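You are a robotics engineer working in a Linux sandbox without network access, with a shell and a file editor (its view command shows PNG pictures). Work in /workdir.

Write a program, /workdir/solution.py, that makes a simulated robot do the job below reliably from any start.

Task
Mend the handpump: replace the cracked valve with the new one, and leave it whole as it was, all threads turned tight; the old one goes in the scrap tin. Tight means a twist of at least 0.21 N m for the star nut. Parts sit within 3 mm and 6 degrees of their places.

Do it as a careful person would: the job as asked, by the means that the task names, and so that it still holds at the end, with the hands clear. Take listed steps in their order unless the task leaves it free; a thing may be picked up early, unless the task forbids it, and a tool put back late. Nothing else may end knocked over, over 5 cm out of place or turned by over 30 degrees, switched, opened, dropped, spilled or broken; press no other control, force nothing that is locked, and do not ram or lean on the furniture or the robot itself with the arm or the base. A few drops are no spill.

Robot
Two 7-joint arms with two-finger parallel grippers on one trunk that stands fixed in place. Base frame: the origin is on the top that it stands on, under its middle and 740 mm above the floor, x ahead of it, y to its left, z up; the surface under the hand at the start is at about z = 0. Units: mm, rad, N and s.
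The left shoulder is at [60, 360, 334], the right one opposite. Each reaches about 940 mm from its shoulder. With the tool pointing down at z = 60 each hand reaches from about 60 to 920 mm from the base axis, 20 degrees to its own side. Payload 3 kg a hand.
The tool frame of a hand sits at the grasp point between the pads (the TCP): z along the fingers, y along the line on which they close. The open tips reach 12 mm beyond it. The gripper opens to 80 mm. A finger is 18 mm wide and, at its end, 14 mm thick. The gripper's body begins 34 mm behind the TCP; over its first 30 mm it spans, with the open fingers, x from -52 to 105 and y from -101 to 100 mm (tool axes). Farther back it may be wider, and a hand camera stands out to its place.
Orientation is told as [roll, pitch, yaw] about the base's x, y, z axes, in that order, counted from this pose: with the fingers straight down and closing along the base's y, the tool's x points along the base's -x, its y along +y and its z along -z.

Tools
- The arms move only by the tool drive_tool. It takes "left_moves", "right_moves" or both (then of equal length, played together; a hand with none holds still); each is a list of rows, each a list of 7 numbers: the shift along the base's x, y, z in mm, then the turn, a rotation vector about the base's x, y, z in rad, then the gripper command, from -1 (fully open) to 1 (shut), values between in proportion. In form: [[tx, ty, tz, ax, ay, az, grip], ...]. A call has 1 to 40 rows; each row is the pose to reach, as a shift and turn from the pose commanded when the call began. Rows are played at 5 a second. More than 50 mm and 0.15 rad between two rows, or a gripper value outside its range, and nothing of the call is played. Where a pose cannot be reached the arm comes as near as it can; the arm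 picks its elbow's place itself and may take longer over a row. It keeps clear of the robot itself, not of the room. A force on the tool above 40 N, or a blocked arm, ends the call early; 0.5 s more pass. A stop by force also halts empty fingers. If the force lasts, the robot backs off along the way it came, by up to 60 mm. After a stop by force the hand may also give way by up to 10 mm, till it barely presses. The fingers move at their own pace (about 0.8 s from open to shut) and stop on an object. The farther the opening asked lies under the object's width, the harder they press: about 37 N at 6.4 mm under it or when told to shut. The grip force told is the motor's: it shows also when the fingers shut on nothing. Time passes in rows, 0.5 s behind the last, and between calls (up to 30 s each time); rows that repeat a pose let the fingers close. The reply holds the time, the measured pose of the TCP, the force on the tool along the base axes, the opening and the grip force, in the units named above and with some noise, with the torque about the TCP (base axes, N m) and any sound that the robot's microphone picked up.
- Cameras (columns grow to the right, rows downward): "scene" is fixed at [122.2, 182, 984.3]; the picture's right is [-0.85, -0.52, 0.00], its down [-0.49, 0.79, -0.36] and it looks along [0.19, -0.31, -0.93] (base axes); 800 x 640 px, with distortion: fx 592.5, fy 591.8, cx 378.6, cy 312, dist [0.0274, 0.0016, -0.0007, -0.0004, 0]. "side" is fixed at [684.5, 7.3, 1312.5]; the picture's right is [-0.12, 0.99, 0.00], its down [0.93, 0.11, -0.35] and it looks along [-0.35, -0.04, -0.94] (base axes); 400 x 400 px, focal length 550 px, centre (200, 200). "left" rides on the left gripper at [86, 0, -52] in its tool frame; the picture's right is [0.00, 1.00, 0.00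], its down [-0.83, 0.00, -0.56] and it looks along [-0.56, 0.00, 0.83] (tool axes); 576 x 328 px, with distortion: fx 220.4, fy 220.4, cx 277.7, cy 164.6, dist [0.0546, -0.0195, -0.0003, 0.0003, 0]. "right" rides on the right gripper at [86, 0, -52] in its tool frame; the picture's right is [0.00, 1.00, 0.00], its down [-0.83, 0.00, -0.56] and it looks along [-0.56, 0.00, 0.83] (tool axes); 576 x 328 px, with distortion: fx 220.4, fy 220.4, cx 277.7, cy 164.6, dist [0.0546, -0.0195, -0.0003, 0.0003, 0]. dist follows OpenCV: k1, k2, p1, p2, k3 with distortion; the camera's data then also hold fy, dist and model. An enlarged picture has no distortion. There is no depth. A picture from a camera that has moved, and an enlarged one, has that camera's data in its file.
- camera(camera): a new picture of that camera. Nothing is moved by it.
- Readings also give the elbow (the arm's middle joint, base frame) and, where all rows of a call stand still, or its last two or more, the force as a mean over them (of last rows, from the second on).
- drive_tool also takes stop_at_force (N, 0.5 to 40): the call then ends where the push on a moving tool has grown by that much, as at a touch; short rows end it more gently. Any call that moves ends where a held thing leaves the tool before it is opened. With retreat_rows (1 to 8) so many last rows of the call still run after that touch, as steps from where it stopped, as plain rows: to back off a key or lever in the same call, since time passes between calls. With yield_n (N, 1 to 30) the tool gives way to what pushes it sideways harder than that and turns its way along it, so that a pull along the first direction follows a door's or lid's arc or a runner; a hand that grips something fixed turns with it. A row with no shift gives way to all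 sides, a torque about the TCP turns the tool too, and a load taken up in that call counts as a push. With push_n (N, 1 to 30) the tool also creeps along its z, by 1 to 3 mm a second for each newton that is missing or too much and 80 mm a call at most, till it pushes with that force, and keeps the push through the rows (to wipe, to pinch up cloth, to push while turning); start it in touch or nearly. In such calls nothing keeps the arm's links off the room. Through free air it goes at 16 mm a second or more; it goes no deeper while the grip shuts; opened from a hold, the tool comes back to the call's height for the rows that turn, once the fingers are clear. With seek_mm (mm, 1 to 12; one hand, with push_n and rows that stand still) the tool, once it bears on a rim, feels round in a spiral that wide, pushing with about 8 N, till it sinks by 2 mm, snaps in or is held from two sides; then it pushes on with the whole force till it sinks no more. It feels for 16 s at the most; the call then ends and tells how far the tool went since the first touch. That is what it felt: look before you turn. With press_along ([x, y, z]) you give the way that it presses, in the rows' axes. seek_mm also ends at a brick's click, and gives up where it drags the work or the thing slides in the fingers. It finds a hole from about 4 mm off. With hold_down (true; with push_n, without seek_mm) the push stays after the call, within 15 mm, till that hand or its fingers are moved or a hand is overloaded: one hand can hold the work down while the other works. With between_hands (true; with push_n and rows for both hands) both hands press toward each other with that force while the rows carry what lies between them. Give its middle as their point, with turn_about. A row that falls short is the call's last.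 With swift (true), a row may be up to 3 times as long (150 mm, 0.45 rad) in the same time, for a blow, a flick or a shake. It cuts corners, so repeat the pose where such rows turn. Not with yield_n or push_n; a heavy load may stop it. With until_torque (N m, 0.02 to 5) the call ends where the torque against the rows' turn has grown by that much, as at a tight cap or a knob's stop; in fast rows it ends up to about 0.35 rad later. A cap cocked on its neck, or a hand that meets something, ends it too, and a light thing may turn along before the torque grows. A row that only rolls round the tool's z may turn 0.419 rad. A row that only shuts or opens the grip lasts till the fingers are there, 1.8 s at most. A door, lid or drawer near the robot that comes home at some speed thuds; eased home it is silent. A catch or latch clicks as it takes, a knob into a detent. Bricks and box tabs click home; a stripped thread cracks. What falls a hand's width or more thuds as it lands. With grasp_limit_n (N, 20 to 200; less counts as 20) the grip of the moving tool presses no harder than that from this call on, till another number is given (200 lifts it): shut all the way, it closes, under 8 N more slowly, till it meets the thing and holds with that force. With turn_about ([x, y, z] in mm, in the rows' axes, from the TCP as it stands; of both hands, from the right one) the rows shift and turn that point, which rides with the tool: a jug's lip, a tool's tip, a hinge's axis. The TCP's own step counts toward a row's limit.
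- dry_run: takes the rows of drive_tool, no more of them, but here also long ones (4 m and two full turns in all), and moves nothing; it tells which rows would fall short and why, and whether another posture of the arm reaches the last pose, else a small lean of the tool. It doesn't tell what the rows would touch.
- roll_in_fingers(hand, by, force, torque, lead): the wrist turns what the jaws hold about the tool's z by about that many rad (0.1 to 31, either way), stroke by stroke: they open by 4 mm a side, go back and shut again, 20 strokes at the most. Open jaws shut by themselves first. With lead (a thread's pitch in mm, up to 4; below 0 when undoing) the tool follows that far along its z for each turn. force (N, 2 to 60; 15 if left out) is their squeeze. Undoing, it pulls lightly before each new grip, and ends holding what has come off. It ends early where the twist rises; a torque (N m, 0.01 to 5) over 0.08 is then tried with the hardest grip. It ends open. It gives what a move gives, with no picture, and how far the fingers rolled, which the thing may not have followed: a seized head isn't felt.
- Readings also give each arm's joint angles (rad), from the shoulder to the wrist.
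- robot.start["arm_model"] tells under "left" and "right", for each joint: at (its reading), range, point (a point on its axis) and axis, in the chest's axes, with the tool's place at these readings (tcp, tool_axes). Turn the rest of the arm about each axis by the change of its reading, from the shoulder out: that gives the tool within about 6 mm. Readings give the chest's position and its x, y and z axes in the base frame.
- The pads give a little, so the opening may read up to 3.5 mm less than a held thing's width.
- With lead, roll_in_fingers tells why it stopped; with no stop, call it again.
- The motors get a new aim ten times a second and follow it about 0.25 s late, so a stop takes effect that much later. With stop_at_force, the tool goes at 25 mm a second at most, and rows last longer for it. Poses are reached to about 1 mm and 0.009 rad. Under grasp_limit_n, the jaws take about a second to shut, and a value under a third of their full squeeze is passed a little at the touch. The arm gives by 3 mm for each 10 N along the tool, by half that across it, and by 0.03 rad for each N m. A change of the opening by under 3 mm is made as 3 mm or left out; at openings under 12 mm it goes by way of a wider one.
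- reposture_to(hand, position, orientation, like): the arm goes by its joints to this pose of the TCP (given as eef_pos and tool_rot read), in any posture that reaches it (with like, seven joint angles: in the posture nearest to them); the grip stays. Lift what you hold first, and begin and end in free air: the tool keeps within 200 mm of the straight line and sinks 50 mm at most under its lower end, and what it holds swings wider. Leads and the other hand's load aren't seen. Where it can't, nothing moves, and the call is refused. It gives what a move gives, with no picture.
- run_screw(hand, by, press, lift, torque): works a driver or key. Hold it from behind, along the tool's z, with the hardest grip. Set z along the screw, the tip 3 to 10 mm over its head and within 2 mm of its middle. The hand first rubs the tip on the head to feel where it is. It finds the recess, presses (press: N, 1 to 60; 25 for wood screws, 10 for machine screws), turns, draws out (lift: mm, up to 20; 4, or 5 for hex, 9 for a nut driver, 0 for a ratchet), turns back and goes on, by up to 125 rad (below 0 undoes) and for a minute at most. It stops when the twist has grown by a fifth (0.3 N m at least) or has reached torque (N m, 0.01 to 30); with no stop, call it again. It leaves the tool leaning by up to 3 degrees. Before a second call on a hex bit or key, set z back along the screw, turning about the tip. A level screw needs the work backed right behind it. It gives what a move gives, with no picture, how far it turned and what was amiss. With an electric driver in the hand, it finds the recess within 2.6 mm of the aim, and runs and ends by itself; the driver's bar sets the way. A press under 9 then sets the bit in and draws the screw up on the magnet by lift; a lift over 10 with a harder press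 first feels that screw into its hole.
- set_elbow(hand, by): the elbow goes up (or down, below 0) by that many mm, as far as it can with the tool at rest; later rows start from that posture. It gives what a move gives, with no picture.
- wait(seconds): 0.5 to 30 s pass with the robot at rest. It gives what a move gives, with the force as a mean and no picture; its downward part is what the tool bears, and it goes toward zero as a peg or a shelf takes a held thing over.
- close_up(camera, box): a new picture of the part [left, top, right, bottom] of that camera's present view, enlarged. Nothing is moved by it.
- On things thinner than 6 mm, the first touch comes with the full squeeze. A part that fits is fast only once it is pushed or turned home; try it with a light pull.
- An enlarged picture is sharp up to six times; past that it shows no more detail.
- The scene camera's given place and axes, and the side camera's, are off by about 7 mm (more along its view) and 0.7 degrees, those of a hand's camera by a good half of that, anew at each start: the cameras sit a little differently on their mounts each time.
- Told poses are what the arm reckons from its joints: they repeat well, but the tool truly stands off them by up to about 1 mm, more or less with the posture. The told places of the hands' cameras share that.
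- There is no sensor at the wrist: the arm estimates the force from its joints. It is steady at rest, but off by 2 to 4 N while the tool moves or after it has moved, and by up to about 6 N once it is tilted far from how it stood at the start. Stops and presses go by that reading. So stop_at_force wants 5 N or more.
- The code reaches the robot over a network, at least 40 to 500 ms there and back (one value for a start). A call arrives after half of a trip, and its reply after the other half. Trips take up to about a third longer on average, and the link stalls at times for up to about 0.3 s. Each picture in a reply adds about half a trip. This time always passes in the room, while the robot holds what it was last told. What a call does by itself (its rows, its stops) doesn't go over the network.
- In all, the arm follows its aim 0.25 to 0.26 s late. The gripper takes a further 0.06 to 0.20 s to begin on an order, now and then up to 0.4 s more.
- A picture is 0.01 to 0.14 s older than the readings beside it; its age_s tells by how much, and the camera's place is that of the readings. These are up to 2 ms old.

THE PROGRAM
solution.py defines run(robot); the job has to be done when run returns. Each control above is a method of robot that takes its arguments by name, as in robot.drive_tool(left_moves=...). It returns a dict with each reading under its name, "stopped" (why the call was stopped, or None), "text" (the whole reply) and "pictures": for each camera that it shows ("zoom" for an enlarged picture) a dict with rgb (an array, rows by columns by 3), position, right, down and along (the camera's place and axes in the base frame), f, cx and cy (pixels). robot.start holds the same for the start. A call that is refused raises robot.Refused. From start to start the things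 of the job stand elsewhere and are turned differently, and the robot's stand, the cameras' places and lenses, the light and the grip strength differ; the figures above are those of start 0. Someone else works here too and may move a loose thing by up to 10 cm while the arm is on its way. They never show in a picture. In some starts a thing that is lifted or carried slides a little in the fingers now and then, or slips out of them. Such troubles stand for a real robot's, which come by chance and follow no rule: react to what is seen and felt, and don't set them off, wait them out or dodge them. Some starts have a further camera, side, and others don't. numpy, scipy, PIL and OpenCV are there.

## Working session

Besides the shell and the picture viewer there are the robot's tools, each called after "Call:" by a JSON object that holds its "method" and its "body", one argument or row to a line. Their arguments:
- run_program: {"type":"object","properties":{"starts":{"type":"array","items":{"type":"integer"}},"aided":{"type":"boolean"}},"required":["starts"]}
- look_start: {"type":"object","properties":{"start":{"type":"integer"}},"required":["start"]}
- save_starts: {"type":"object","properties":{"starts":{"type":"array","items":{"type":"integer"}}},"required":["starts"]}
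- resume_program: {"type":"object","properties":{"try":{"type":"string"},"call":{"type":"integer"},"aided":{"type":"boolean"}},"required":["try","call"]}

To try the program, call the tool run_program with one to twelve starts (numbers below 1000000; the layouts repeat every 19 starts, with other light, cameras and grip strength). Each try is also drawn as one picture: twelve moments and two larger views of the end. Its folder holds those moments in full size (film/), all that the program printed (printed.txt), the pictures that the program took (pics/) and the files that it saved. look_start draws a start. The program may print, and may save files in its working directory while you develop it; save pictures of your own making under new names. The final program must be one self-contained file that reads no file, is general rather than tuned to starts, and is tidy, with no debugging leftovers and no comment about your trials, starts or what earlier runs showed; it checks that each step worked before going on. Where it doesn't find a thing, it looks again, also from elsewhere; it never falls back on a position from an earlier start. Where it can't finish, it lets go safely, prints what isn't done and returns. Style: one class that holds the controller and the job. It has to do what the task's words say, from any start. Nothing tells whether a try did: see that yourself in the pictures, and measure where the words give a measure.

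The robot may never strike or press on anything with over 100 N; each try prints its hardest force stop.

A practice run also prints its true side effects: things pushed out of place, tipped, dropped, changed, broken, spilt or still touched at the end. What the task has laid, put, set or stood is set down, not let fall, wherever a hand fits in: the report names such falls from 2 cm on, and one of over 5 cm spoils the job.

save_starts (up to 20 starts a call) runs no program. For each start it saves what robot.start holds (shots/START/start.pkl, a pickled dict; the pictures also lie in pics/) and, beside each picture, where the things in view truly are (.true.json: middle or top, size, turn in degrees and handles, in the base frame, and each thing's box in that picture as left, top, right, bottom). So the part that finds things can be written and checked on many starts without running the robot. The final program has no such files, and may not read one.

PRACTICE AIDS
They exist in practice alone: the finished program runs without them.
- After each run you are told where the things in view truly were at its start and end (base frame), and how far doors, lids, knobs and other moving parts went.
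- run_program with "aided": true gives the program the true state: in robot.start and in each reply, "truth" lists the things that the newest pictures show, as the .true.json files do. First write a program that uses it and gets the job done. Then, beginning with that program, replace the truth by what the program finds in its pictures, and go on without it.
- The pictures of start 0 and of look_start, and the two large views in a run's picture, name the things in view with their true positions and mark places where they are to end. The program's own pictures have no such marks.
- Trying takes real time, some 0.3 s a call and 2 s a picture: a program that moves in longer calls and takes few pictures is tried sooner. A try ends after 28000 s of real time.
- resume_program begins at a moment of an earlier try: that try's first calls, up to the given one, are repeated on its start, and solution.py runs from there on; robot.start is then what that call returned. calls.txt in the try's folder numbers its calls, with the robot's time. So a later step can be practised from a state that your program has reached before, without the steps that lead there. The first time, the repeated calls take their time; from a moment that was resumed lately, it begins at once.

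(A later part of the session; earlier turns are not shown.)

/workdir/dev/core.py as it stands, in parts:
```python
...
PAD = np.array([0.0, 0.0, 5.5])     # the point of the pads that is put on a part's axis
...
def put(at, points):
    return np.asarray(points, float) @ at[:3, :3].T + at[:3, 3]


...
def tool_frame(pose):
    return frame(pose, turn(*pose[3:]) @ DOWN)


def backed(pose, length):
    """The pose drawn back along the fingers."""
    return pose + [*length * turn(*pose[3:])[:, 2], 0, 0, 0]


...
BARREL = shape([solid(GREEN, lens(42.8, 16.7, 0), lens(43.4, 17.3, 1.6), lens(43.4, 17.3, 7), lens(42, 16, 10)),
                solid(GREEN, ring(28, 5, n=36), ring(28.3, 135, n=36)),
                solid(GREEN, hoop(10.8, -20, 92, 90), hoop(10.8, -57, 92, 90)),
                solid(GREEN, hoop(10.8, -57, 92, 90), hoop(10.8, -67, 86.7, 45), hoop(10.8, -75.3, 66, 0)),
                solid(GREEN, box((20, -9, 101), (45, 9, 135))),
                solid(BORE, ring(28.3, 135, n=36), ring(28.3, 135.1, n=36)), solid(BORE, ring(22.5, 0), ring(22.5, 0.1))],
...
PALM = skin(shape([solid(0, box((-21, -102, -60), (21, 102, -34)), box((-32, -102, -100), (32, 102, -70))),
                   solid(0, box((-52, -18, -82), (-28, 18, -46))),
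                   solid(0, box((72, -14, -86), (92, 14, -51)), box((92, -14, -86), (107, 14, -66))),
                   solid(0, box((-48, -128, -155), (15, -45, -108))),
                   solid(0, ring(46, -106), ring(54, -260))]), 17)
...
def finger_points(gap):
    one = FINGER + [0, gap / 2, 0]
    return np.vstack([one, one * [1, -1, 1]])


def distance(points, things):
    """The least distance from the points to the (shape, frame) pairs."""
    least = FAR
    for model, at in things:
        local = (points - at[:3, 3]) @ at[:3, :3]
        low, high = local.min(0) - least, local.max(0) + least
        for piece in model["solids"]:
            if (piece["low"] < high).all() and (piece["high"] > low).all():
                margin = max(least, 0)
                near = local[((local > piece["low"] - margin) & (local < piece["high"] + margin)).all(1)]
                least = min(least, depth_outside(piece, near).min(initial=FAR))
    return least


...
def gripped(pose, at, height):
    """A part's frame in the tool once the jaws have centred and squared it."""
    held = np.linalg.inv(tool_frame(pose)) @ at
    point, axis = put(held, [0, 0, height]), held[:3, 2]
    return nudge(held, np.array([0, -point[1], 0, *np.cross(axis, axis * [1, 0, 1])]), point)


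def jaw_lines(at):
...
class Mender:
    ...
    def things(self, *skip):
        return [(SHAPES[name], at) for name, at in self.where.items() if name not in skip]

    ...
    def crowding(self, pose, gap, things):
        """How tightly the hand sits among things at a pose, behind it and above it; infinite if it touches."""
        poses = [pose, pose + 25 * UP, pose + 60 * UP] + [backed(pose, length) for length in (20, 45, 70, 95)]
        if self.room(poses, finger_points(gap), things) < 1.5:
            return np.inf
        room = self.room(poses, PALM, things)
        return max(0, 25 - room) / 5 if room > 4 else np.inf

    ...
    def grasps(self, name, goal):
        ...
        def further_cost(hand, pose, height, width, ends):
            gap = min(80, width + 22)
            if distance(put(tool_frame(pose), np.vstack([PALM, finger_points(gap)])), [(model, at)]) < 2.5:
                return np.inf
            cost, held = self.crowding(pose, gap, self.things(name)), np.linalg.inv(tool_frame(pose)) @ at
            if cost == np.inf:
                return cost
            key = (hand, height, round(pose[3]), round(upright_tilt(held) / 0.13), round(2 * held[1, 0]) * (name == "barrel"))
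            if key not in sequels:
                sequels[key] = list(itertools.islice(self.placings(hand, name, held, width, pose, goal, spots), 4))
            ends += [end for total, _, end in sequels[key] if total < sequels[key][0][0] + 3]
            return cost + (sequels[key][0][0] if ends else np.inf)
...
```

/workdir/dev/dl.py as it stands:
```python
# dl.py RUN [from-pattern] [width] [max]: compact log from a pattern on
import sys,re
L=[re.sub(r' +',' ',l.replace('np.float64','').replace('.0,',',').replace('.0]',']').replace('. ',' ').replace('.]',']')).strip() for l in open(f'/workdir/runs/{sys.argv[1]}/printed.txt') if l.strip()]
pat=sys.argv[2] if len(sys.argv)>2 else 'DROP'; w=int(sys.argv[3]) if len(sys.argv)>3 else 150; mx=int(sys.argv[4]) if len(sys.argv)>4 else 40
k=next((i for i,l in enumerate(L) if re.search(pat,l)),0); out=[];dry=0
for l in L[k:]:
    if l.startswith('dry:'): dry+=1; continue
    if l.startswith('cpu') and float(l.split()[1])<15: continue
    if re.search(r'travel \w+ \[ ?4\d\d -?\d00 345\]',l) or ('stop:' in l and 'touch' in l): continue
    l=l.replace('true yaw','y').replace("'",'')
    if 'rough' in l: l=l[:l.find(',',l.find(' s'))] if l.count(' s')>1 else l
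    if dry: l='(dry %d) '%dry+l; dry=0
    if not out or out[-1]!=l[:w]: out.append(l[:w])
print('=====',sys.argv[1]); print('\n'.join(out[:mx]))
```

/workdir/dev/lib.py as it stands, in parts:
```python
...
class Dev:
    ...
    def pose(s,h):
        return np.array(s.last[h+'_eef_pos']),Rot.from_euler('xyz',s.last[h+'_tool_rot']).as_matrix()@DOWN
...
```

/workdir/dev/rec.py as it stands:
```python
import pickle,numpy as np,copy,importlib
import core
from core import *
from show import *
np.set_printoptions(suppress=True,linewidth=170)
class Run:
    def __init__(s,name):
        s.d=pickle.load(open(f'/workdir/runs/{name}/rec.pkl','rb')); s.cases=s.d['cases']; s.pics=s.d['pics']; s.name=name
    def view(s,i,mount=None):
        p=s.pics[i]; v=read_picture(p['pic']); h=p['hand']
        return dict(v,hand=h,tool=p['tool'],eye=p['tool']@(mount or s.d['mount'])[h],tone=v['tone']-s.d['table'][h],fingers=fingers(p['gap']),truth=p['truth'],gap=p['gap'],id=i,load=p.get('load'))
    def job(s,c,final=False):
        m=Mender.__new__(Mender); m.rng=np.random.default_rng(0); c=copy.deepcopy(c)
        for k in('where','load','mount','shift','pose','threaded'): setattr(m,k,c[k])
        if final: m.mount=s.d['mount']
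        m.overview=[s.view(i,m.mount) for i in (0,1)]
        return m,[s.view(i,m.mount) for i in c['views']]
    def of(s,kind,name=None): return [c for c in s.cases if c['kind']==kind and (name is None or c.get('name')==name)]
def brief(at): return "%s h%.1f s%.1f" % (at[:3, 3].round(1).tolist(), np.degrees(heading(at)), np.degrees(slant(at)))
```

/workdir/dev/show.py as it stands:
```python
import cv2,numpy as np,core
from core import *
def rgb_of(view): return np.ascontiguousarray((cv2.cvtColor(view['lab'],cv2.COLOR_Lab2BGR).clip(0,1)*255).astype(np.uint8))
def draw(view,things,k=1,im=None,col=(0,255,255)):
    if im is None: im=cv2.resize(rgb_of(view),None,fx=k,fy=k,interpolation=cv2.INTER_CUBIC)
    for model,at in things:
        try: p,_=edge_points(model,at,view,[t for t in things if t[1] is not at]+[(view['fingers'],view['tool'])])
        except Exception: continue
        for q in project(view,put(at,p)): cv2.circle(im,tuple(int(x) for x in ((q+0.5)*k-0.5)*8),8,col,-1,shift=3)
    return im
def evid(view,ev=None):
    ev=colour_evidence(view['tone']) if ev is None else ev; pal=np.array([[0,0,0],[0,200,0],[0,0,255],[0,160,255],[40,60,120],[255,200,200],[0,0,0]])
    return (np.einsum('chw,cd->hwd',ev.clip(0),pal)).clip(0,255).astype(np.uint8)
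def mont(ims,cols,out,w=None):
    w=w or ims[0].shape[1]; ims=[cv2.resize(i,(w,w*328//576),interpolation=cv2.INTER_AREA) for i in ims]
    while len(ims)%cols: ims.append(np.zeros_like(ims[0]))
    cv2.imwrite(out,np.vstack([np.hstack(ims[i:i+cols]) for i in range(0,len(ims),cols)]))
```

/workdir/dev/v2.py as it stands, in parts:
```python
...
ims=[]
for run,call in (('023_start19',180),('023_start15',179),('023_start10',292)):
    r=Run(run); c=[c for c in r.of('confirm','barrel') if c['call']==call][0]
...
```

```bash
cd /workdir/dev; python3 - <<'E'
s=open('core.py').read()
def rep(a,b,n=1):
    global s
    assert s.count(a)==n,(s.count(a),a)
    s=s.replace(a,b)
rep('''def distance(points, things):''','''def jaw_sweep(width):
    """Points that fill the room through which the fingers come in and shut on a part of that width."""
    one = np.array(list(itertools.product((-9, 0, 9), width / 2 + np.linspace(3, 25, 4), np.linspace(-34, 12, 7))))
    return np.vstack([one, one * [1, -1, 1]])


def distance(points, things):''')
rep('np.vstack([PALM, finger_points(gap)])), [(model, at)]) < 2.5','np.vstack([PALM, jaw_sweep(width)])), [(model, at)]) < 2.5')
open('core.py','w').write(s)
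E
cat > t19.py <<'E'
from rec import *
for run,call,ang in (('023_start15',360,(-108,22,0)),('023_start15',389,(-120,45,-28)),('023_start16',334,(-119,22,0)),('023_start16',371,(-127,45,-14)),('023_start16',405,(-134,30,-28))):
    r=Run(run); c=[c for c in r.of('confirm','barrel') if c['call']==call][0]; at=c['out'][1]; pose=backed(c['pose']['left'],-70)
    print(run,call,np.degrees(pose[3:]).round(),'height',put(np.linalg.inv(at),put(tool_frame(pose),PAD)).round(),'old %.1f new %.1f'%tuple(distance(put(tool_frame(pose),p),[(BARREL,at)]) for p in (finger_points(79),jaw_sweep(57))))
E
python3 t19.py; cat t16.py
```

```text
023_start15 360 [-108.   22.    0.] height [ -0.   0. 106.] old 3.5 new -5.7
023_start15 389 [-120.   45.  -27.] height [-0.  1. 54.] old 10.8 new 2.8
023_start16 334 [-119.   22.   -0.] height [ -0.  -0. 106.] old 2.9 new -5.8
023_start16 371 [-127.   45.  -14.] height [-1. -0. 67.] old 10.1 new 2.7
023_start16 405 [-134.   30.  -28.] height [ 0. -0. 55.] old 11.2 new 3.2
# synthetic fallen barrels, planning only
from t6 import *
import core,builtins
class Q(P):
    def grasps(s,name,goal): return Mender.grasps(s,name,goal)
    def route(s,hand,goal,then=()): return Mender.route(s,hand,goal,then)
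    def dry_run(s,hand,poses):
        bad=any(s.strain(hand,p)-2*abs(p[4])-3*abs(p[5])>6 for p in poses[-2:]); return 'no clear posture' if bad else IN_REACH
    def let_go(s,hand):
        name=s.load[hand][0]; p=s.pose[hand]; super().let_go(hand); at=s.where[name]
        s.log.append('put %d %d t%d s%d'%(*p[:2],np.degrees(p[4]),np.degrees(slant(at))))
        if slant(at)<0.3: s.where[name]=frame([*at[:2,3],0],turn(heading(at)))
    def touch_down(s,hand,pose): s.move(hand,pose); return 0
    def check_load(s,hand,*a):
        if a: p=s.pose[hand]; s.log.append('%s h%d y%d t%d r%d'%(hand[0],put(np.linalg.inv(s.load[hand][1]),PAD)[2].round(),*np.degrees(p[3:])))
    def find(s,*names): raise KeyError('stuck')
rng=np.random.default_rng(int(sys.argv[1]))
for k in range(int(sys.argv[2])):
    n=rng.integers(19); r=F(int(n)); r.k=n; r.width=0; q=Q(r); q.log=[]; q.survey()
    core.print=lambda *a:q.log.append(a[0][9:30])
    for h in SIDE:
        nm=h+' nut'; q.threaded.remove(nm); st=q.where.pop(nm)[:3,3]; q.where[nm]=q.spots(nm,st)[0][1]
    del q.where['barrel']
    while True:
        t,sp=[(60,21),(60,21),(88,159),(112,58)][rng.integers(4)]; rot=turn(rng.uniform(0,6.3),rad(t))@turn(rad(sp*rng.choice([-1,1])))
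        b=q.where['base'][:3,3]; d=rng.uniform(0,6.3); at=frame(b+rng.uniform(90,200)*np.array([np.cos(d),np.sin(d),0]),rot); at[2,3]-=lowest(BARREL,at)
        if 1<distance(put(at,SKINS['barrel']),q.things()) and (at[:3,2]@(at[:3,3]-b))>-30: break
    q.where['barrel']=at; t0=time.time()
    try: q.bring('barrel','aside'); res='OK'
    except (KeyError,RuntimeError) as e: res='FAIL'
    print(res,'L%d'%n,'s%d'%t,at[:2,3].round(),'az %d'%np.degrees(np.arctan2(at[1,2],at[0,2])),'%.0fs'%(time.time()-t0),'; '.join(q.log[:9]),flush=True)
```

```bash
cd /workdir/dev; python3 - <<'E'
s=open('core.py').read()
def rep(a,b,n=1):
    global s
    assert s.count(a)==n,(s.count(a),a)
    s=s.replace(a,b)
rep('''            gap = min(80, width + 22)
            if distance(put(tool_frame(pose), np.vstack([PALM, jaw_sweep(width)])), [(model, at)]) < 2.5:
                return np.inf
            cost, held = self.crowding(pose, gap, self.things(name)), np.linalg.inv(tool_frame(pose)) @ at
''','''            held = np.linalg.inv(tool_frame(pose)) @ at
            if distance(jaw_sweep(width), [(model, held)]) < 2.5 or distance(PALM, [(model, held)]) < 6:
                return np.inf
            cost = self.crowding(pose, min(80, width + 22), self.things(name))
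''')
open('core.py','w').write(s)
E
export OMP_NUM_THREADS=1; (python3 t16.py 1 10 > /tmp/a.txt 2>&1 &  python3 t6.py 4 2 10 16 17 0 > /tmp/b.txt 2>&1; wait); cut -c1-200 /tmp/a.txt; cut -c1-260 /tmp/b.txt
```

```text
OK L8 s112 [207.  69.] az -170 12s r h54 y184 t-7 r13; put 343 -294 t-7 s112; r h68 y65 t-37 r0; put 450 -288 t60 s13
OK L14 s88 [210.  70.] az 136 5s r h121 y135 t-29 r-29; put 261 345 t50 s6
OK L17 s88 [397. -83.] az -102 4s r h121 y76 t29 r20; put 410 -235 t-57 s0
OK L12 s60 [280. 145.] az -133 10s l h127 y-133 t-14 r0; put 371 363 t44 s0
OK L9 s60 [287.  72.] az 84 8s r h121 y95 t-22 r18; put 192 98 t35 s0
OK L3 s88 [181. 106.] az -173 3s r h38 y6 t0 r0; put 326 -340 t-74 s13
OK L14 s60 [ 371. -101.] az 22 8s r h68 y195 t-22 r12; put 431 -302 t-74 s6
OK L7 s60 [224. -80.] az 99 4s r h121 y110 t-22 r18; put 232 78 t35 s0
OK L10 s60 [181.   3.] az -112 4s l h127 y-123 t-14 r-18; put 431 -336 t43 s0
OK L12 s60 [272.  42.] az -124 13s r h68 y66 t-22 r-18; put 308 -362 t-73 s6
===== 4
r right 491 -202 41 | 120 25 0 z 110 2; l left  371 202 41 | -120 25 0 z 110 3; l barre 150 -100 136 | -180 0 0 z 209 3; 
  grasps new valve pump 0.7s 6.9 r [154. 250.  22.] [150.  25.   0.] 17.5
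cpu 8 robot 466
===== 2
r right 451 -202 41 | 120 25 0 z 110 3; l left  312 201 41 | -150 25 0 z 110 3; r barre 350 340 136 | 180 0 0 z 209 3; 
  grasps new valve pump 0.6s 5.9 r [ 43. 206.  20.] [90. 12.  0.] 14.5
cpu 9 robot 473
===== 10
r right 431 -242 41 | 120 25 0 z 110 5; l left  390 442 41 | -90 25 0 z 110 3; r barre 510 -320 136 | 0 0 0 z 209 5; 
  grasps new valve pump 0.2s 1.9 r [234. 225.  20.] [150.  12.   0.] 14.5
cpu 9 robot 476
===== 16
r right 471 -242 41 | 120 25 0 z 110 3; l left  490 382 41 | -90 25 0 z 110 3; r barre 510 -380 136 | 0 0 0 z 209 3; 
  grasps new valve pump 0.3s 0.6 r [359. 177.  20.] [30.  0.  0.] 14.5
cpu 8 robot 469
===== 17
r right 392 -41 41 | 150 25 0 z 110 3; l left  391 342 41 | -120 25 0 z 110 2; r barre 490 -240 136 | 0 0 0 z 209 3; 
  grasps new valve pump 0.6s 1.9 l [423. 207.  20.] [-150.    0.    0.] 14.5
cpu 6 robot 464
===== 0
r right 450 -282 41 | 90 25 0 z 110 2; l left  371 102 41 | -120 25 0 z 110 3; l barre 470 400 136 | 0 0 0 z 209 3; 
  grasps new valve pump 0.1s 0.1 r [228. 130.  20.] [120.   0.   0.] 14.5
cpu 7 robot 466
```

```bash
cd /workdir/dev; export OMP_NUM_THREADS=1; (python3 t7.py confirm,load,exact 3 023_start19 023_start10 019_start8 > /tmp/a.txt 2>&1 &  python3 t7.py confirm,load,exact 3 023_start17 023_start4 023_start2 > /tmp/b.txt 2>&1; wait); cat /tmp/a.txt /tmp/b.txt | python3 -c "
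import sys,re
n=0
for l in sys.stdin:
    n+=1
    m=re.search(r'err \[([^\]]*)\]',l); e=max(abs(float(x)) for x in m.group(1).split()) if m else 0
    if e>2.2 or 'False' in l or not m: print(re.sub(' +',' ',l.strip())[:150])
print(n)"
```

```text
start19 3 exact pump 2 [377.0, -43.9, 0.0] h0.6 s0.0 0.66 err [-2.1 4.4 -0.5] tilt 0 1.9s
start19 6 exact tin 2 [314.3, -201.2, 0.0] h-62.9 s0.0 0.73 err [-0.2 2.3 0. ] tilt 0 0.6s
start19 8 exact new valve 2 [227.6, 136.7, 2.5] h-2.5 s0.0 0.72 err [-0.9 5.2 2. ] tilt 0 1.9s
start19 20 confirm barrel True [376.7, -48.7, 54.6] h-0.2 s0.0 err [-2.3 -0. 0.2] tilt 0 a0.79 s0.74 s0.69 a0.81 s0.71 s0.71 0.3s
start19 21 load barrel [377.6, -49.2, 98.3] h-0.2 s0.5 err [-2.6 0.5 -0.2] tilt 0 a0.87 s0.78 s0.78 a0.90 s0.81 s0.75 0.3s
start19 32 exact old valve 1 [239.0, 155.8, 26.0] h18.2 s55.4 0.29 err [-81.4 353. 17. ] tilt 0 1.5s
start19 34 exact old valve 3 [247.8, 137.3, 32.9] h36.8 s86.3 0.23 err [-77.2 341. 18.6] tilt 0 3.4s
start19 37 exact old valve 1 [462.1, 306.5, 30.7] h-116.9 s41.0 0.15 err [152.2 515.2 23.6] tilt 0 2.1s
start10 3 exact pump 2 [276.9, 52.2, 0.0] h-0.2 s0.0 0.61 err [-1. 2.4 -0.5] tilt 0 2.4s
start10 8 exact new valve 1 [230.9, 228.2, -0.0] h8.1 s0.0 0.85 err [-1.4 2.4 -0.5] tilt 0 1.8s
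start10 23 confirm barrel True [468.4, -379.8, 0.0] h-0.5 s0.0 err [-2.5 -0.4 -0.5] tilt 0 a0.88 s0.77 s0.76 a0.86 s0.74 s0.74 0.4s
start10 59 exact barrel 1 [481.4, -315.0, -0.0] h28.9 s0.0 0.31 err [ -3.9 -29.7 -0.5] tilt 0 4.1s
start10 72 exact right nut 1 [248.5, -73.1, 20.8] h-169.1 s124.9 0.65 err [ 2.7 -5.3 8.2] tilt 180 1.8s
start8 3 exact pump 2 [329.1, 96.6, 0.0] h-0.0 s0.0 0.79 err [-0.7 -3.7 -0.5] tilt 0 2.3s
start8 8 exact new valve 2 [248.1, 260.9, -0.0] h79.4 s0.0 0.92 err [ 0.8 -4.5 -0.5] tilt 0 2.9s
Traceback (most recent call last):
File "/workdir/dev/t7.py", line 32, in <module>
m.close_views=lambda *a:views; m.check_load(c['hand'],*c['args']); at=views[0]['tool']@m.load[c['hand']][1]; out=(brief(at),err(name,at,views),*log)
~~~~~~~~~~~~^^^^^^^^^^^^^^^^^^^^^^
File "/workdir/dev/core.py", line 926, in check_load
axes = turn(self.pose[hand][3], 0, self.pose[hand][5])
~~~~~~~~~~~~~~~^^^
IndexError: index 5 is out of bounds for axis 0 with size 5
start17 74 confirm right nut False [390.6, -39.9, 0.0] h13.9 s0.0 err [80. -0.6 -3. ] tilt 30 a-1.00 s0.14 s0.14 0.1s
start17 76 exact right nut 1 [310.5, -33.8, 10.7] h107.4 s66.9 0.68 err [ 2.9 -1.3 2.9] tilt 30 2.1s
start17 82 confirm left nut False [390.6, 338.9, 0.0] h-28.9 s0.0 err [ 62.1 311.3 -64. ] tilt 0 a-1.00 s0.17 s0.17 0.1s
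start17 84 exact left nut 1 [305.1, -36.3, 3.2] h128.4 s29.6 0.83 err [-1.5 2.8 -0.8] tilt 30 2.0s
start17 85 exact left nut 1 [313.7, -97.2, 46.3] h-99.1 s68.3 0.6 err [ 5.9 -50.9 38.3] tilt 30 1.8s
start17 86 exact left nut 1 [655.4, -477.3, 22.4] h-3.3 s122.1 0.29 err [ 351.6 -438.6 7.2] tilt 30 1.6s
start4 8 exact new valve 2 [155.1, 252.4, 0.0] h2.4 s0.0 0.9 err [ 3.7 1. -0.5] tilt 0 2.5s
start4 22 load barrel [209.3, -40.1, 24.0] h-0.1 s0.5 err [-2.4 0.3 -0.4] tilt 0 a0.89 s0.78 s0.72 a0.88 s0.80 s0.68 0.4s
start4 27 confirm tin True [345.0, -165.0, 0.0] h-67.1 s0.0 err [-2.4 -0.5 0. ] tilt 0 a0.43 s0.66 s0.67 0.1s
start4 33 exact new valve 1 [135.0, -472.3, 77.8] h-114.6 s149.8 0.29 err [ -17.7 -728.9 57.8] tilt 0 1.9s
start2 3 exact pump 2 [278.8, 47.3, 0.0] h-0.3 s0.0 0.56 err [ 0.4 -3.5 -0.5] tilt 0 2.5s
start2 71 confirm left nut True [269.6, 192.1, 0.0] h-59.1 s0.0 err [4.8 1.1 0. ] tilt 0 a0.35 s0.26 s0.51 0.1s
160
```

```bash
cd /workdir/dev; cat mk.sh; ./mk.sh; python3 -c "import ast;ast.parse(open('/workdir/solution.py').read())"
```

```text
#!/bin/bash
# mk.sh [script.py]: practice build
cd /workdir/dev && python - "$1" <<'P'
import sys
t=open('tail.py').read()
if sys.argv[1]: t=t.replace('#SCRIPT',open(sys.argv[1]).read())
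open('/workdir/solution.py','w').write(open('core.py').read()+t)
P
python -m py_compile /workdir/solution.py && echo built
built
```

Call:
{"method": "run_program", "body": {
  "starts": [1999,2005,2011,2012,1995,1997,2010,2013,1996,1998,2000,2001],
  "aided": true
}}

```text
start 1999: the program ran to its end; ended at 1117 s after 493 calls; force stops 0; side effects: none; picture: runs/024_start1999/film.png
truly, at the start (base frame, mm): new valve middle [152.0, 251.0, 11.0], turned 152.0 degrees; pump barrel middle [358.0, 50.0, 122.0], turned -90.0 degrees; star nut middle [378.0, 122.0, 72.0], turned -90.0 degrees; star nut middle [378.0, -22.0, 72.0], turned -90.0 degrees; cracked valve middle [378.0, 50.0, 61.0], turned -90.0 degrees; pump scrap top [348.0, -165.0, 4.0], turned -68.0 degrees; leaflet middle [617.0, 188.0, 133.0], turned -101.0 degrees; scrap tin middle [348.0, -165.0, 15.0], turned -68.0 degrees
truly, at the end (base frame, mm): new valve middle [378.0, 50.0, 61.0], turned 140.0 degrees; pump barrel middle [359.0, 50.0, 122.0], turned -90.0 degrees; star nut middle [378.0, 122.0, 72.0], turned -58.0 degrees; star nut middle [378.0, -22.0, 72.0], turned -104.0 degrees; cracked valve middle [346.0, -163.0, 15.0], turned -90.0 degrees; pump scrap top [348.0, -165.0, 4.0], turned -68.0 degrees; clay pot middle [678.0, -510.0, 43.0], turned -90.0 degrees; twine spool middle [698.0, 590.0, 36.0], turned -90.0 degrees; leaflet middle [617.0, 188.0, 133.0], turned -101.0 degrees

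start 2005: the program ran to its end; ended at 1026 s after 446 calls; force stops 0; side effects: none; picture: runs/024_start2005/film.png
truly, at the start (base frame, mm): new valve middle [233.0, 226.0, 11.0], turned -139.0 degrees; pump barrel middle [258.0, 50.0, 122.0], turned -90.0 degrees; star nut middle [278.0, 122.0, 72.0], turned -90.0 degrees; star nut middle [278.0, -22.0, 72.0], turned -90.0 degrees; cracked valve middle [278.0, 50.0, 61.0], turned -90.0 degrees; pump scrap top [281.0, -228.0, 4.0], turned -127.0 degrees; leaflet middle [486.0, 110.0, 133.0], turned -92.0 degrees; twine spool middle [598.0, 590.0, 36.0], turned -90.0 degrees
truly, at the end (base frame, mm): new valve middle [279.0, 50.0, 61.0], turned -169.0 degrees; pump barrel middle [259.0, 50.0, 122.0], turned -90.0 degrees; star nut middle [278.0, 122.0, 72.0], turned -93.0 degrees; star nut middle [278.0, -22.0, 72.0], turned -61.0 degrees; cracked valve middle [280.0, -229.0, 15.0], turned -89.0 degrees; pump scrap top [281.0, -228.0, 4.0], turned -127.0 degrees; clay pot middle [578.0, -510.0, 43.0], turned -90.0 degrees

start 2011: the program ran to its end; ended at 1120 s after 535 calls; force stops 0; side effects: none; picture: runs/024_start2011/film.png
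truly, at the start (base frame, mm): new valve middle [359.0, 177.0, 11.0], turned 53.0 degrees; pump barrel middle [308.0, 0.0, 122.0], turned -90.0 degrees; star nut middle [328.0, 72.0, 72.0], turned -90.0 degrees; star nut middle [328.0, -72.0, 72.0], turned -90.0 degrees; cracked valve middle [328.0, 0.0, 61.0], turned -90.0 degrees; pump scrap top [341.0, -154.0, 4.0], turned -6.0 degrees; leaflet middle [551.0, 101.0, 133.0], turned -84.0 degrees; twine spool middle [648.0, 540.0, 36.0], turned -90.0 degrees; clay pot middle [628.0, -560.0, 43.0], turned -90.0 degrees
truly, at the end (base frame, mm): new valve middle [328.0, 1.0, 61.0], turned 50.0 degrees; pump barrel middle [308.0, 0.0, 122.0], turned -90.0 degrees; star nut middle [328.0, 72.0, 72.0], turned -45.0 degrees; star nut middle [328.0, -72.0, 72.0], turned -88.0 degrees; cracked valve middle [341.0, -153.0, 15.0], turned -119.0 degrees; pump scrap top [341.0, -154.0, 4.0], turned -6.0 degrees; clay pot middle [628.0, -560.0, 43.0], turned -90.0 degrees; twine spool middle [648.0, 540.0, 36.0], turned -90.0 degrees

start 2012: the program ran to its end; ended at 1105 s after 485 calls; force stops 0; side effects: none; picture: runs/024_start2012/film.png
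truly, at the start (base frame, mm): new valve middle [423.0, 207.0, 11.0], turned 43.0 degrees; pump barrel middle [308.0, 100.0, 122.0], turned -90.0 degrees; star nut middle [328.0, 172.0, 72.0], turned -90.0 degrees; star nut middle [328.0, 28.0, 72.0], turned -90.0 degrees; cracked valve middle [328.0, 100.0, 61.0], turned -90.0 degrees; pump scrap top [246.0, -62.0, 4.0], turned -89.0 degrees; leaflet middle [601.0, 177.0, 133.0], turned -95.0 degrees; twine spool middle [648.0, 640.0, 36.0], turned -90.0 degrees; scrap tin middle [246.0, -62.0, 15.0], turned -89.0 degrees
truly, at the end (base frame, mm): new valve middle [328.0, 100.0, 61.0], turned 41.0 degrees; pump barrel middle [309.0, 100.0, 122.0], turned -90.0 degrees; star nut middle [328.0, 172.0, 72.0], turned -58.0 degrees; star nut middle [328.0, 28.0, 72.0], turned -88.0 degrees; cracked valve middle [249.0, -63.0, 15.0], turned -90.0 degrees; pump scrap top [246.0, -62.0, 4.0], turned -89.0 degrees; clay pot middle [628.0, -460.0, 43.0], turned -90.0 degrees; twine spool middle [648.0, 640.0, 36.0], turned -90.0 degrees; leaflet middle [601.0, 177.0, 133.0], turned -95.0 degrees

start 1995: the program ran to its end; ended at 1103 s after 472 calls; force stops 0; side effects: none; picture: runs/024_start1995/film.png
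truly, at the start (base frame, mm): new valve middle [228.0, 130.0, 11.0], turned -91.0 degrees; pump barrel middle [358.0, -50.0, 122.0], turned -90.0 degrees; star nut middle [378.0, 22.0, 72.0], turned -90.0 degrees; star nut middle [378.0, -122.0, 72.0], turned -90.0 degrees; cracked valve middle [378.0, -50.0, 61.0], turned -90.0 degrees; pump scrap top [314.0, -205.0, 4.0], turned 117.0 degrees; leaflet middle [615.0, 0.0, 133.0], turned -90.0 degrees; scrap tin middle [314.0, -205.0, 15.0], turned 117.0 degrees
truly, at the end (base frame, mm): new valve middle [379.0, -51.0, 61.0], turned -95.0 degrees; pump barrel middle [359.0, -50.0, 122.0], turned -90.0 degrees; star nut middle [378.0, 22.0, 72.0], turned -85.0 degrees; star nut middle [378.0, -122.0, 72.0], turned -70.0 degrees; cracked valve middle [315.0, -203.0, 15.0], turned -90.0 degrees; pump scrap top [314.0, -205.0, 4.0], turned 117.0 degrees; clay pot middle [678.0, -610.0, 43.0], turned -90.0 degrees; twine spool middle [698.0, 490.0, 36.0], turned -90.0 degrees

start 1997: the program ran to its end; ended at 1164 s after 432 calls; force stops 0; side effects: none; picture: runs/024_start1997/film.png
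truly, at the start (base frame, mm): new valve middle [43.0, 208.0, 11.0], turned -123.0 degrees; pump barrel middle [258.0, 50.0, 122.0], turned -90.0 degrees; star nut middle [278.0, 122.0, 72.0], turned -90.0 degrees; star nut middle [278.0, -22.0, 72.0], turned -90.0 degrees; cracked valve middle [278.0, 50.0, 61.0], turned -90.0 degrees; pump scrap top [250.0, -149.0, 4.0], turned 158.0 degrees; twine spool middle [598.0, 590.0, 36.0], turned -90.0 degrees; leaflet middle [527.0, 95.0, 133.0], turned -100.0 degrees
truly, at the end (base frame, mm): new valve middle [278.0, 50.0, 61.0], turned -112.0 degrees; pump barrel middle [259.0, 50.0, 122.0], turned -90.0 degrees; star nut middle [278.0, 122.0, 72.0], turned -74.0 degrees; star nut middle [278.0, -22.0, 72.0], turned -73.0 degrees; cracked valve middle [251.0, -151.0, 15.0], turned -105.0 degrees; pump scrap top [250.0, -149.0, 4.0], turned 158.0 degrees; clay pot middle [578.0, -510.0, 43.0], turned -90.0 degrees; twine spool middle [598.0, 590.0, 36.0], turned -90.0 degrees

start 2010: the program ran to its end; ended at 974 s after 436 calls; force stops 0; side effects: none; picture: runs/024_start2010/film.png
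truly, at the start (base frame, mm): new valve middle [404.0, 198.0, 11.0], turned 162.0 degrees; pump barrel middle [358.0, 50.0, 122.0], turned -90.0 degrees; star nut middle [378.0, 122.0, 72.0], turned -90.0 degrees; star nut middle [378.0, -22.0, 72.0], turned -90.0 degrees; cracked valve middle [378.0, 50.0, 61.0], turned -90.0 degrees; pump scrap top [433.0, -264.0, 4.0], turned -127.0 degrees; leaflet middle [654.0, 19.0, 133.0], turned -84.0 degrees; scrap tin middle [433.0, -264.0, 15.0], turned -127.0 degrees; clay pot middle [678.0, -510.0, 43.0], turned -90.0 degrees
truly, at the end (base frame, mm): new valve middle [379.0, 50.0, 61.0], turned 175.0 degrees; pump barrel middle [359.0, 49.0, 122.0], turned -90.0 degrees; star nut middle [378.0, 122.0, 72.0], turned -103.0 degrees; star nut middle [378.0, -22.0, 72.0], turned -99.0 degrees; cracked valve middle [435.0, -265.0, 15.0], turned -90.0 degrees; pump scrap top [433.0, -264.0, 4.0], turned -127.0 degrees; clay pot middle [678.0, -510.0, 43.0], turned -90.0 degrees; scrap tin middle [433.0, -264.0, 15.0], turned -127.0 degrees; twine spool middle [698.0, 590.0, 36.0], turned -90.0 degrees

start 2013: the program ran to its end; ended at 1176 s after 507 calls; force stops 0; side effects: none; picture: runs/024_start2013/film.png
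truly, at the start (base frame, mm): new valve middle [268.0, 179.0, 11.0], turned -4.0 degrees; pump barrel middle [258.0, 50.0, 122.0], turned -90.0 degrees; star nut middle [278.0, 122.0, 72.0], turned -90.0 degrees; star nut middle [278.0, -22.0, 72.0], turned -90.0 degrees; cracked valve middle [278.0, 50.0, 61.0], turned -90.0 degrees; pump scrap top [340.0, -163.0, 4.0], turned -128.0 degrees; leaflet middle [557.0, 35.0, 133.0], turned -86.0 degrees; twine spool middle [598.0, 590.0, 36.0], turned -90.0 degrees; scrap tin middle [340.0, -163.0, 15.0], turned -128.0 degrees; clay pot middle [578.0, -510.0, 43.0], turned -90.0 degrees
truly, at the end (base frame, mm): new valve middle [278.0, 50.0, 61.0], turned -5.0 degrees; pump barrel middle [259.0, 51.0, 122.0], turned -90.0 degrees; star nut middle [278.0, 122.0, 72.0], turned -95.0 degrees; star nut middle [278.0, -22.0, 72.0], turned -59.0 degrees; cracked valve middle [340.0, -163.0, 15.0], turned -90.0 degrees; pump scrap top [340.0, -163.0, 4.0], turned -128.0 degrees; clay pot middle [578.0, -510.0, 43.0], turned -90.0 degrees; twine spool middle [598.0, 590.0, 36.0], turned -90.0 degrees

start 1996: the program ran to its end; ended at 1128 s after 490 calls; force stops 2, the hardest at 55 N; side effects: none; picture: runs/024_start1996/film.png
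truly, at the start (base frame, mm): new valve middle [275.0, 189.0, 11.0], turned 95.0 degrees; pump barrel middle [258.0, 50.0, 122.0], turned -90.0 degrees; star nut middle [278.0, 122.0, 72.0], turned -90.0 degrees; star nut middle [278.0, -22.0, 72.0], turned -90.0 degrees; pump scrap top [251.0, -158.0, 4.0], turned -3.0 degrees; leaflet middle [542.0, -10.0, 133.0], turned -85.0 degrees; clay pot middle [578.0, -510.0, 43.0], turned -90.0 degrees; twine spool middle [598.0, 590.0, 36.0], turned -90.0 degrees; scrap tin middle [251.0, -158.0, 15.0], turned -3.0 degrees
truly, at the end (base frame, mm): new valve middle [278.0, 49.0, 61.0], turned 96.0 degrees; pump barrel middle [259.0, 50.0, 122.0], turned -90.0 degrees; star nut middle [278.0, 122.0, 72.0], turned -116.0 degrees; star nut middle [278.0, -22.0, 72.0], turned -70.0 degrees; cracked valve middle [251.0, -157.0, 15.0], turned -90.0 degrees; pump scrap top [251.0, -158.0, 4.0], turned -3.0 degrees; clay pot middle [578.0, -510.0, 43.0], turned -90.0 degrees; twine spool middle [598.0, 590.0, 36.0], turned -90.0 degrees

start 1998: the program ran to its end; ended at 1037 s after 487 calls; force stops 0; side effects: none; picture: runs/024_start1998/film.png
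truly, at the start (base frame, mm): new valve middle [209.0, 155.0, 11.0], turned 101.0 degrees; pump barrel middle [358.0, 100.0, 122.0], turned -90.0 degrees; star nut middle [378.0, 172.0, 72.0], turned -90.0 degrees; star nut middle [378.0, 28.0, 72.0], turned -90.0 degrees; cracked valve middle [378.0, 100.0, 61.0], turned -90.0 degrees; pump scrap top [373.0, -108.0, 4.0], turned 34.0 degrees; leaflet middle [655.0, -31.0, 133.0], turned -95.0 degrees; scrap tin middle [373.0, -108.0, 15.0], turned 34.0 degrees
truly, at the end (base frame, mm): new valve middle [378.0, 99.0, 61.0], turned 93.0 degrees; pump barrel middle [359.0, 100.0, 122.0], turned -90.0 degrees; star nut middle [378.0, 172.0, 72.0], turned -94.0 degrees; star nut middle [378.0, 28.0, 72.0], turned -103.0 degrees; cracked valve middle [373.0, -107.0, 15.0], turned -90.0 degrees; pump scrap top [373.0, -108.0, 4.0], turned 34.0 degrees; clay pot middle [678.0, -460.0, 43.0], turned -90.0 degrees

start 2000: the program ran to its end; ended at 1091 s after 455 calls; force stops 1, the hardest at 54 N; side effects: none; picture: runs/024_start2000/film.png
truly, at the start (base frame, mm): new valve middle [284.0, 216.0, 11.0], turned -25.0 degrees; pump barrel middle [308.0, 0.0, 122.0], turned -90.0 degrees; star nut middle [328.0, 72.0, 72.0], turned -90.0 degrees; star nut middle [328.0, -72.0, 72.0], turned -90.0 degrees; pump scrap top [379.0, -169.0, 4.0], turned -66.0 degrees; leaflet middle [578.0, -112.0, 133.0], turned -93.0 degrees; twine spool middle [648.0, 540.0, 36.0], turned -90.0 degrees; scrap tin middle [379.0, -169.0, 15.0], turned -66.0 degrees
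truly, at the end (base frame, mm): new valve middle [329.0, 0.0, 61.0], turned -24.0 degrees; pump barrel middle [309.0, 0.0, 122.0], turned -90.0 degrees; star nut middle [328.0, 72.0, 72.0], turned -75.0 degrees; star nut middle [328.0, -72.0, 72.0], turned -69.0 degrees; cracked valve middle [379.0, -168.0, 15.0], turned -130.0 degrees; pump scrap top [379.0, -169.0, 4.0], turned -66.0 degrees; clay pot middle [628.0, -560.0, 43.0], turned -90.0 degrees; twine spool middle [648.0, 540.0, 36.0], turned -90.0 degrees

start 2001: the program ran to its end; ended at 1000 s after 451 calls; force stops 0; side effects: none; picture: runs/024_start2001/film.png
truly, at the start (base frame, mm): new valve middle [195.0, 169.0, 11.0], turned 12.0 degrees; pump barrel middle [258.0, 0.0, 122.0], turned -90.0 degrees; star nut middle [278.0, 72.0, 72.0], turned -90.0 degrees; star nut middle [278.0, -72.0, 72.0], turned -90.0 degrees; cracked valve middle [278.0, 0.0, 61.0], turned -90.0 degrees; pump scrap top [268.0, -186.0, 4.0], turned 174.0 degrees; leaflet middle [490.0, -115.0, 133.0], turned -80.0 degrees; clay pot middle [578.0, -560.0, 43.0], turned -90.0 degrees; twine spool middle [598.0, 540.0, 36.0], turned -90.0 degrees
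truly, at the end (base frame, mm): new valve middle [278.0, -1.0, 61.0], turned 14.0 degrees; pump barrel middle [259.0, 0.0, 122.0], turned -90.0 degrees; star nut middle [278.0, 72.0, 72.0], turned -104.0 degrees; star nut middle [278.0, -72.0, 72.0], turned -99.0 degrees; cracked valve middle [266.0, -188.0, 15.0], turned -105.0 degrees; pump scrap top [268.0, -186.0, 4.0], turned 174.0 degrees; clay pot middle [578.0, -560.0, 43.0], turned -90.0 degrees
```

```bash
cd /workdir/dev; python3 sm.py 024 | cut -c1-900
```

```text
== 024_start1995 dry 0 done 13 72 t1103 end | #21 t9 exact new valve 1 [646.3, 591.5, 33.0] h165.5 s80.2 share 0.27 err [428.5, 459.8, 23.8] true yaw -91.0 tilt 0 ; #29 t40 exact new valve 4 [229.0, 134.8, 0.0] h-1.3 s0.0 share 0.45 err [1.0, 4.8, -0.5] true yaw -91.0 tilt 0 ; #31 t40 exact new valve 4 [228.7, 134.5, 0.0] h-83.4 s0.0 share 0.46 err [0.7, 4.5, -0.5] true yaw -91.0 tilt 0 ; #33 t40 exact new valve 4 [240.5, 95.8, 31.1] h175.3 s76.9 share 0.16 err [20.3, -40.9, 22.4] true yaw -91.0 tilt 0 ; #42 t62 exact new valve 2 [653.3, 518.3, 66.5] h-51.2 s102.8 share 0.21 err [425.7, 378.1, 53.1] true yaw -91.0 tilt 0 ; #52 t80 exact new valve 4 [232.4, 134.2, 3.9] h4.6 s0.0 share 0.46 err [4.4, 4.2, 3.4] true yaw -91.0 tilt 0 ; #53 t80 exact new valve 4 [674.7, 554.2, 62.0] h-135.1 s109.5 share 0.13 err [447.8, 414.4, 47.5] true yaw -91.0 tilt 0 ; #218 slide barrel [2.1, 0.2, -29.7] 
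== 024_start1996 dry 0 done 13 90 t1128 end | #257 t570 right stop: stopped in row 6 (right hand): the held thing left the tool; the commanded | F [-0.3, -0.9, 0.5] | [] ; Trouble: the barrel has left the fingers. ; #265 t576 exact barrel 2 [371.1, 310.0, 0.0] h8.1 s0.0 share 0.79 err [-0.2, 1.1, -0.5] true yaw -82.0 tilt 0 ; tw(17) -0.02 0.60 0.24 ; #397 t895 left stop: stopped in row 4 (left hand): the force on the tool passed its limit at 55 | F [-0.8, -4.5, -15.0] | [] ; #399 t898 left stop: stopped in row 1 (left hand): the force on the tool passed its limit at 46 | F [-13.7, 8.9, 30.8] | [] ; tw(20) 0.11 0.33 0.64
== 024_start1997 dry 0 done 13 32 t1164 end | tw(12) 0.23 0.46 0.39 ; tw(15) 0.21 0.54 0.61
== 024_start1998 dry 0 done 13 87 t1037 end | #12 t8 exact pump 2 [375.6, 100.5, 0.0] h-1.2 s0.0 share 0.49 err [-2.9, 0.9, -0.5] true yaw -90.0 tilt 0 ; #19 t8 exact new valve 1 [625.5, -555.1, 32.1] h55.7 s101.6 share 0.32 err [414.1, -700.2, 19.0] true yaw 101.0 tilt 0 ; #30 t34 exact new valve 1 [238.7, -654.7, 29.7] h92.9 s60.3 share 0.38 err [29.1, -818.8, 23.9] true yaw 101.0 tilt 0 ; #47 t71 exact new valve 2 [560.6, -643.9, 34.7] h83.5 s98.9 share 0.19 err [350.3, -788.6, 22.0] true yaw 101.0 tilt 0 ; #48 t71 exact new valve 1 [644.1, -644.3, 32.5] h-1.7 s86.0 share 0.27 err [432.1, -789.2, 22.2] true yaw 101.0 tilt 0 ; #303 high 6.2 ; #304 feel high -0.1 [-0.9 0.4] ; tw(12) -0.03 0.31 0.96 ; Trouble: the jaws did not shut on the left nut. ; #380 t798 exact left nut 1 [408.8, 214.0, 0.0] h-169.5 s0.0 share 0.90 err [-0.2, 1.0, 0.0] true yaw -95.0 tilt 0 ; tw(19) 0.01 0.90 0.49
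== 024_start1999 dry 2 done 13 93 t1116 end | Trouble: the jaws did not shut on the new valve. ; #233 t523 exact new valve 2 [95.2, 211.1, -0.0] h3.4 s0.0 share 0.81 err [0.2, 0.1, -0.5] true yaw 153.0 tilt 0 ; #245 t546 right stop: stopped in row 11 (right hand): the held thing left the tool; the commanded | F [-2.2, -2.0, -0.6] | [] ; Trouble: the new valve has left the fingers. ; #253 t553 exact new valve 2 [252.3, 121.9, -0.0] h-87.8 s0.0 share 0.81 err [0.3, 0.9, -0.5] true yaw 150.0 tilt 0 ; #265 t575 right stop: stopped in row 6 (right hand): the held thing left the tool; the commanded | F [-0.7, 2.0, 0.0] | [] ; Trouble: the new valve has left the fingers. ; #273 t582 exact new valve 2 [293.8, 93.4, 5.7] h-11.2 s11.8 share 0.90 err [0.6, 0.3, -0.0] true yaw 143.0 tilt 11 ; #335 high 5.3 ; #336 feel high 0.1 [-0.4 -0.6] ; tw(12) 0.02 0.31 0.53 ; tw(16) -0.04 0.49 0.54
== 024_start2000 dry 0 done 13 55 t1091 end | #206 t506 left stop: stopped in row 11 (left hand): the held thing left the tool; the commanded | F [0.7, -0.5, 0.4] | [] ; Trouble: the old valve has left the fingers. ; #214 t513 exact old valve 2 [367.7, -135.5, 17.9] h47.4 s24.6 share 0.82 err [-1.7, 0.4, 0.5] true yaw -95.0 tilt 25 ; tw(12) 0.29 0.49 0.53 ; #377 t876 left stop: stopped in row 5 (left hand): the force on the tool passed its limit at 54 | F [-0.4, 2.0, -0.1] | [] ; tw(15) 0.22 0.57 0.50
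== 024_start2001 dry 1 done 13 51 t1000 end | #12 t8 exact pump 2 [277.4, 0.2, 0.0] h1.9 s0.0 share 0.47 err [-1.1, -0.5, -0.5] true yaw -90.0 tilt 0 ; #206 slide old valve [-0.2, -0.7, -3.7] sh 0.89  s0.1 ; tw(13) 0.24 0.32 0.59 ; tw(19) 0.07 0.56 0.61
== 024_start2005 dry 2 done 13 46 t1026 end | #16 t9 exact tin 2 [279.8, -225.6, 0.0] h53.1 s0.0 share 0.49 err [-1.2, 2.4, 0.0] true yaw -127.0 tilt 0 ; tw(15) -0.01 0.55 0.62 ; #370 high 4.8 ; #371 feel high -0.5 [-0.4 -0.5] ; tw(14) 0.24 0.44 0.71
== 024_start2010 dry 0 done 13 436 t974 end | #277 high 4.8 ; #278 feel high 0.1 [-0.7 -0.1] ; tw(13) 0.17 0.44 0.48 ; tw(15) 0.17 0.49 0.58
== 024_start2011 dry 0 done 13 35 t1120 end | #161 t399 left stop: stopped in row 16 (left hand): the held thing left the tool; the commanded | F [-1.1, -0.8, 4.4] | [] ; Trouble: the left nut has left the fingers. ; #169 t405 exact left nut 2 [373.7, 377.1, 0.0] h52.3 s0.0 share 0.78 err [-0.3, 1.1, 0.0] true yaw -44.0 tilt 0 ; #206 t464 left stop: stopped in row 5 (left hand): the held thing left the tool; the commanded p | F [-0.8, 1.6, 1.4] | [] ; Trouble: the old valve has left the fingers. ; #214 t470 exact old valve 2 [348.8, -54.0, 78.1] h-5.1 s129.0 share 0.32 err [25.0, -19.9, 7.5] true yaw -93.0 tilt 2 ; #216 t470 exact old valve 2 [54.1, -44.3, 47.5] h36.2 s94.6 share 0.19 err [-279.1, 0.1, -17.4] true yaw -93.0 tilt 2 ; #224 t484 exact old valve 4 [331.0, -34.4, 54.6] h-3.5 s0.0 share 0.77 err [-1.0, -0.4, 1.1] true yaw -93.0 tilt 2 ; #351 slide right nut [0.8, -1.2, -4.4] s
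== 024_start2012 dry 0 done 13 85 t1105 end | #16 t9 exact tin 2 [248.5, -62.4, 0.0] h90.2 s0.0 share 0.48 err [2.5, -0.4, 0.0] true yaw -89.0 tilt 0 ; #19 t9 exact new valve 1 [592.6, -570.4, 31.1] h-174.2 s72.9 share 0.30 err [176.4, -784.8, 23.2] true yaw 43.0 tilt 0 ; #33 t40 exact new valve 3 [400.6, 120.5, 57.6] h-166.9 s79.7 share 0.17 err [-12.8, -82.8, 48.5] true yaw 43.0 tilt 0 ; #42 t62 exact new valve 1 [646.6, -604.7, 26.3] h-16.9 s53.5 share 0.18 err [216.0, -808.0, 21.5] true yaw 43.0 tilt 0 ; #53 t84 exact new valve 2 [605.0, -591.9, 58.4] h-64.8 s34.4 share 0.19 err [176.8, -796.1, 56.1] true yaw 43.0 tilt 0 ; tw(15) 0.05 0.34 0.48 ; tw(16) 0.08 0.62 0.59
== 024_start2013 dry 0 done 13 07 t1176 end | #12 t9 exact pump 2 [280.0, 47.1, 0.0] h-0.3 s0.0 share 0.48 err [1.5, -2.8, -0.5] true yaw -90.0 tilt 0 ; #18 t9 exact new valve 1 [709.2, -370.9, 26.2] h-16.0 s52.3 share 0.17 err [432.9, -549.5, 21.6] true yaw -4.0 tilt 0 ; #20 t9 exact new valve 1 [708.4, -305.2, 26.6] h-24.4 s54.8 share 0.17 err [432.2, -486.7, 21.7] true yaw -4.0 tilt 0 ; #231 t548 confirm new valve False [270.3, 177.0, -0.0] h-7.9err [38.3, -48.0, -0.5] t ; #236 t550 exact new valve 2 [233.9, 225.4, -0.0] h19.0 s0.0 share 0.85 err [1.9, 0.4, -0.5] true yaw -2.0 tilt 0 ; #252 high 2.6 ; #315 high 4.9 ; #316 feel high -0.4 [-1.3 -0. ] ; tw(15) 0.13 0.42 0.40 ; #402 high 5.0 ; #403 feel high -0.1 [-0.1 -0.4] ; tw(23) 0.08 0.58 0.24
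```

```bash
cd /workdir/dev; sed -n '392,402p' ../runs/024_start1996/calls.txt | cut -c1-260; sed -n '374,380p' ../runs/024_start2000/calls.txt | cut -c1-260; python3 dl.py 024_start1996 '#38[0-9]' 200 14;  python3 dl.py 024_start2000 '#36[0-9]' 200 12
```

```text
392 888.8 s drive_tool
393 889.0 s close_up
394 890.3 s drive_tool
395 892.2 s drive_tool
396 894.0 s drive_tool
397 895.3 s drive_tool
398 896.5 s drive_tool
399 897.9 s drive_tool
400 900.0 s drive_tool
401 901.6 s drive_tool
402 911.9 s drive_tool
374 871.2 s close_up
375 872.8 s drive_tool
376 874.7 s drive_tool
377 876.4 s drive_tool
378 878.8 s drive_tool
379 880.1 s drive_tool
380 881.1 s drive_tool
===== 024_start1996
#380 t869 travel left [510 329 117] [-89 25 0] via [[440, 499, 344]]
#384 t874 confirm left nut True [510.5, 279.8, 0] h-29.2 s0.0 [0.94, 0.94] err [0.5, -0.2, 0] y -90.0 tilt 0
#386 t876 confirm left nut True [510.3, 279.8, 0] h-29.2 s0.0 [0.94, 0.94] err [0.3, -0.2, 0] y -90.0 tilt 0
#390 t884 load left nut [511.2, 279.8, 43.8] h-29.0 s0.2 moved [ 0.3 0 -0 ] [0.96, 0.95, 0.96, 0.96] err [0.3, -0.2, 0.8] y -90.0 tilt 0
#391 t884 travel left [278 125 115] [-91 25 0] via [[511, 282, 61], [360, 282, 87]]
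#393 t889 load left nut [279.1, 122.5, 97.7] h-31.3 s0.1 moved [-0 0 0] [0.99, 0.99, 0.99, 0.99] err [0.1, 0.4, 0.7] y -93.0 tilt 0
#396 t894 touch_down high 0.4 [-12.3, 8.4, 26.2]
#397 t895 left stop: stopped in row 4 (left hand): the force on the tool passed its limit at 55 | F [-0.8, -4.5, -15] | []
#399 t898 left stop: stopped in row 1 (left hand): the force on the tool passed its limit at 46 | F [-13.7, 8.9, 30.8] | []
fast Done: starting the left nut.
0.20 0.21 | 0.20 0.20 | 0.00 0.18 | 0.10 0.10 | 0.16 0.15 | 0.20 -0.02 | 0.14 0.20 | 0.18 0.23 | 0.17 0.12 | 0.14 0.16 | 0.23 0.20 | 0.06 0.08 | 0.14 0.11 | 0.16 0.15 | 0.32 0.10 | 0.30 -0.09 | 0.50 0
#490 t1128 end
===== 024_start2000
#362 t853 travel left [424 174 117] [-134 25 0] via [[440, 500, 345]]
#365 t858 confirm left nut True [390.2, 138.9, 0] h-29.0 s0.0 [0.92, 0.92] err [-1.8, -0.1, 0] y -90.0 tilt 0
#367 t860 confirm left nut True [390, 138.8, 0] h-29.0 s0.0 [0.88, 0.88] err [-2, -0.2, 0] y -90.0 tilt 0
#371 t868 load left nut [390.3, 138.9, 44.3] h-29.0 s0.3 moved [ 0 -0.1 0.8] [0.99, 0.99, 0.82, 0.84] err [-1.7, -0.1, 0.3] y -90.0 tilt 0
#372 t868 travel left [326 74 114] [-91 25 0] via [[392, 141, 61], [353, 101, 114]]
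#374 t871 load left nut [326.9, 71.5, 98.3] h13.9 s0.3 moved [ 0.1 -0 -0 ] [0.95, 0.94, 0.95, 0.93] err [-2.1, 0.5, 0.3] y -47.0 tilt 1
#377 t876 left stop: stopped in row 5 (left hand): the force on the tool passed its limit at 54 | F [-0.4, 2, -0.1] | []
#377 t876 touch_down high 0.1 [-0.4, 2, -0.1]
fast Done: starting the left nut.
-0.12 -0.12 | -0.13 -0.08 | -0.12 -0.11 | -0.19 -0.18 | -0.14 -0.08 | -0.17 -0.11 | -0.07 -0.09 | -0.14 -0.19 | 0.01 -0.01 | -0.27 -0.20 | -0.24 -0.21 | 0.06 -0.01 | 0.25 0.03 | 0.55 -0.02 | 0.37 -0.1
#455 t1091 end
```

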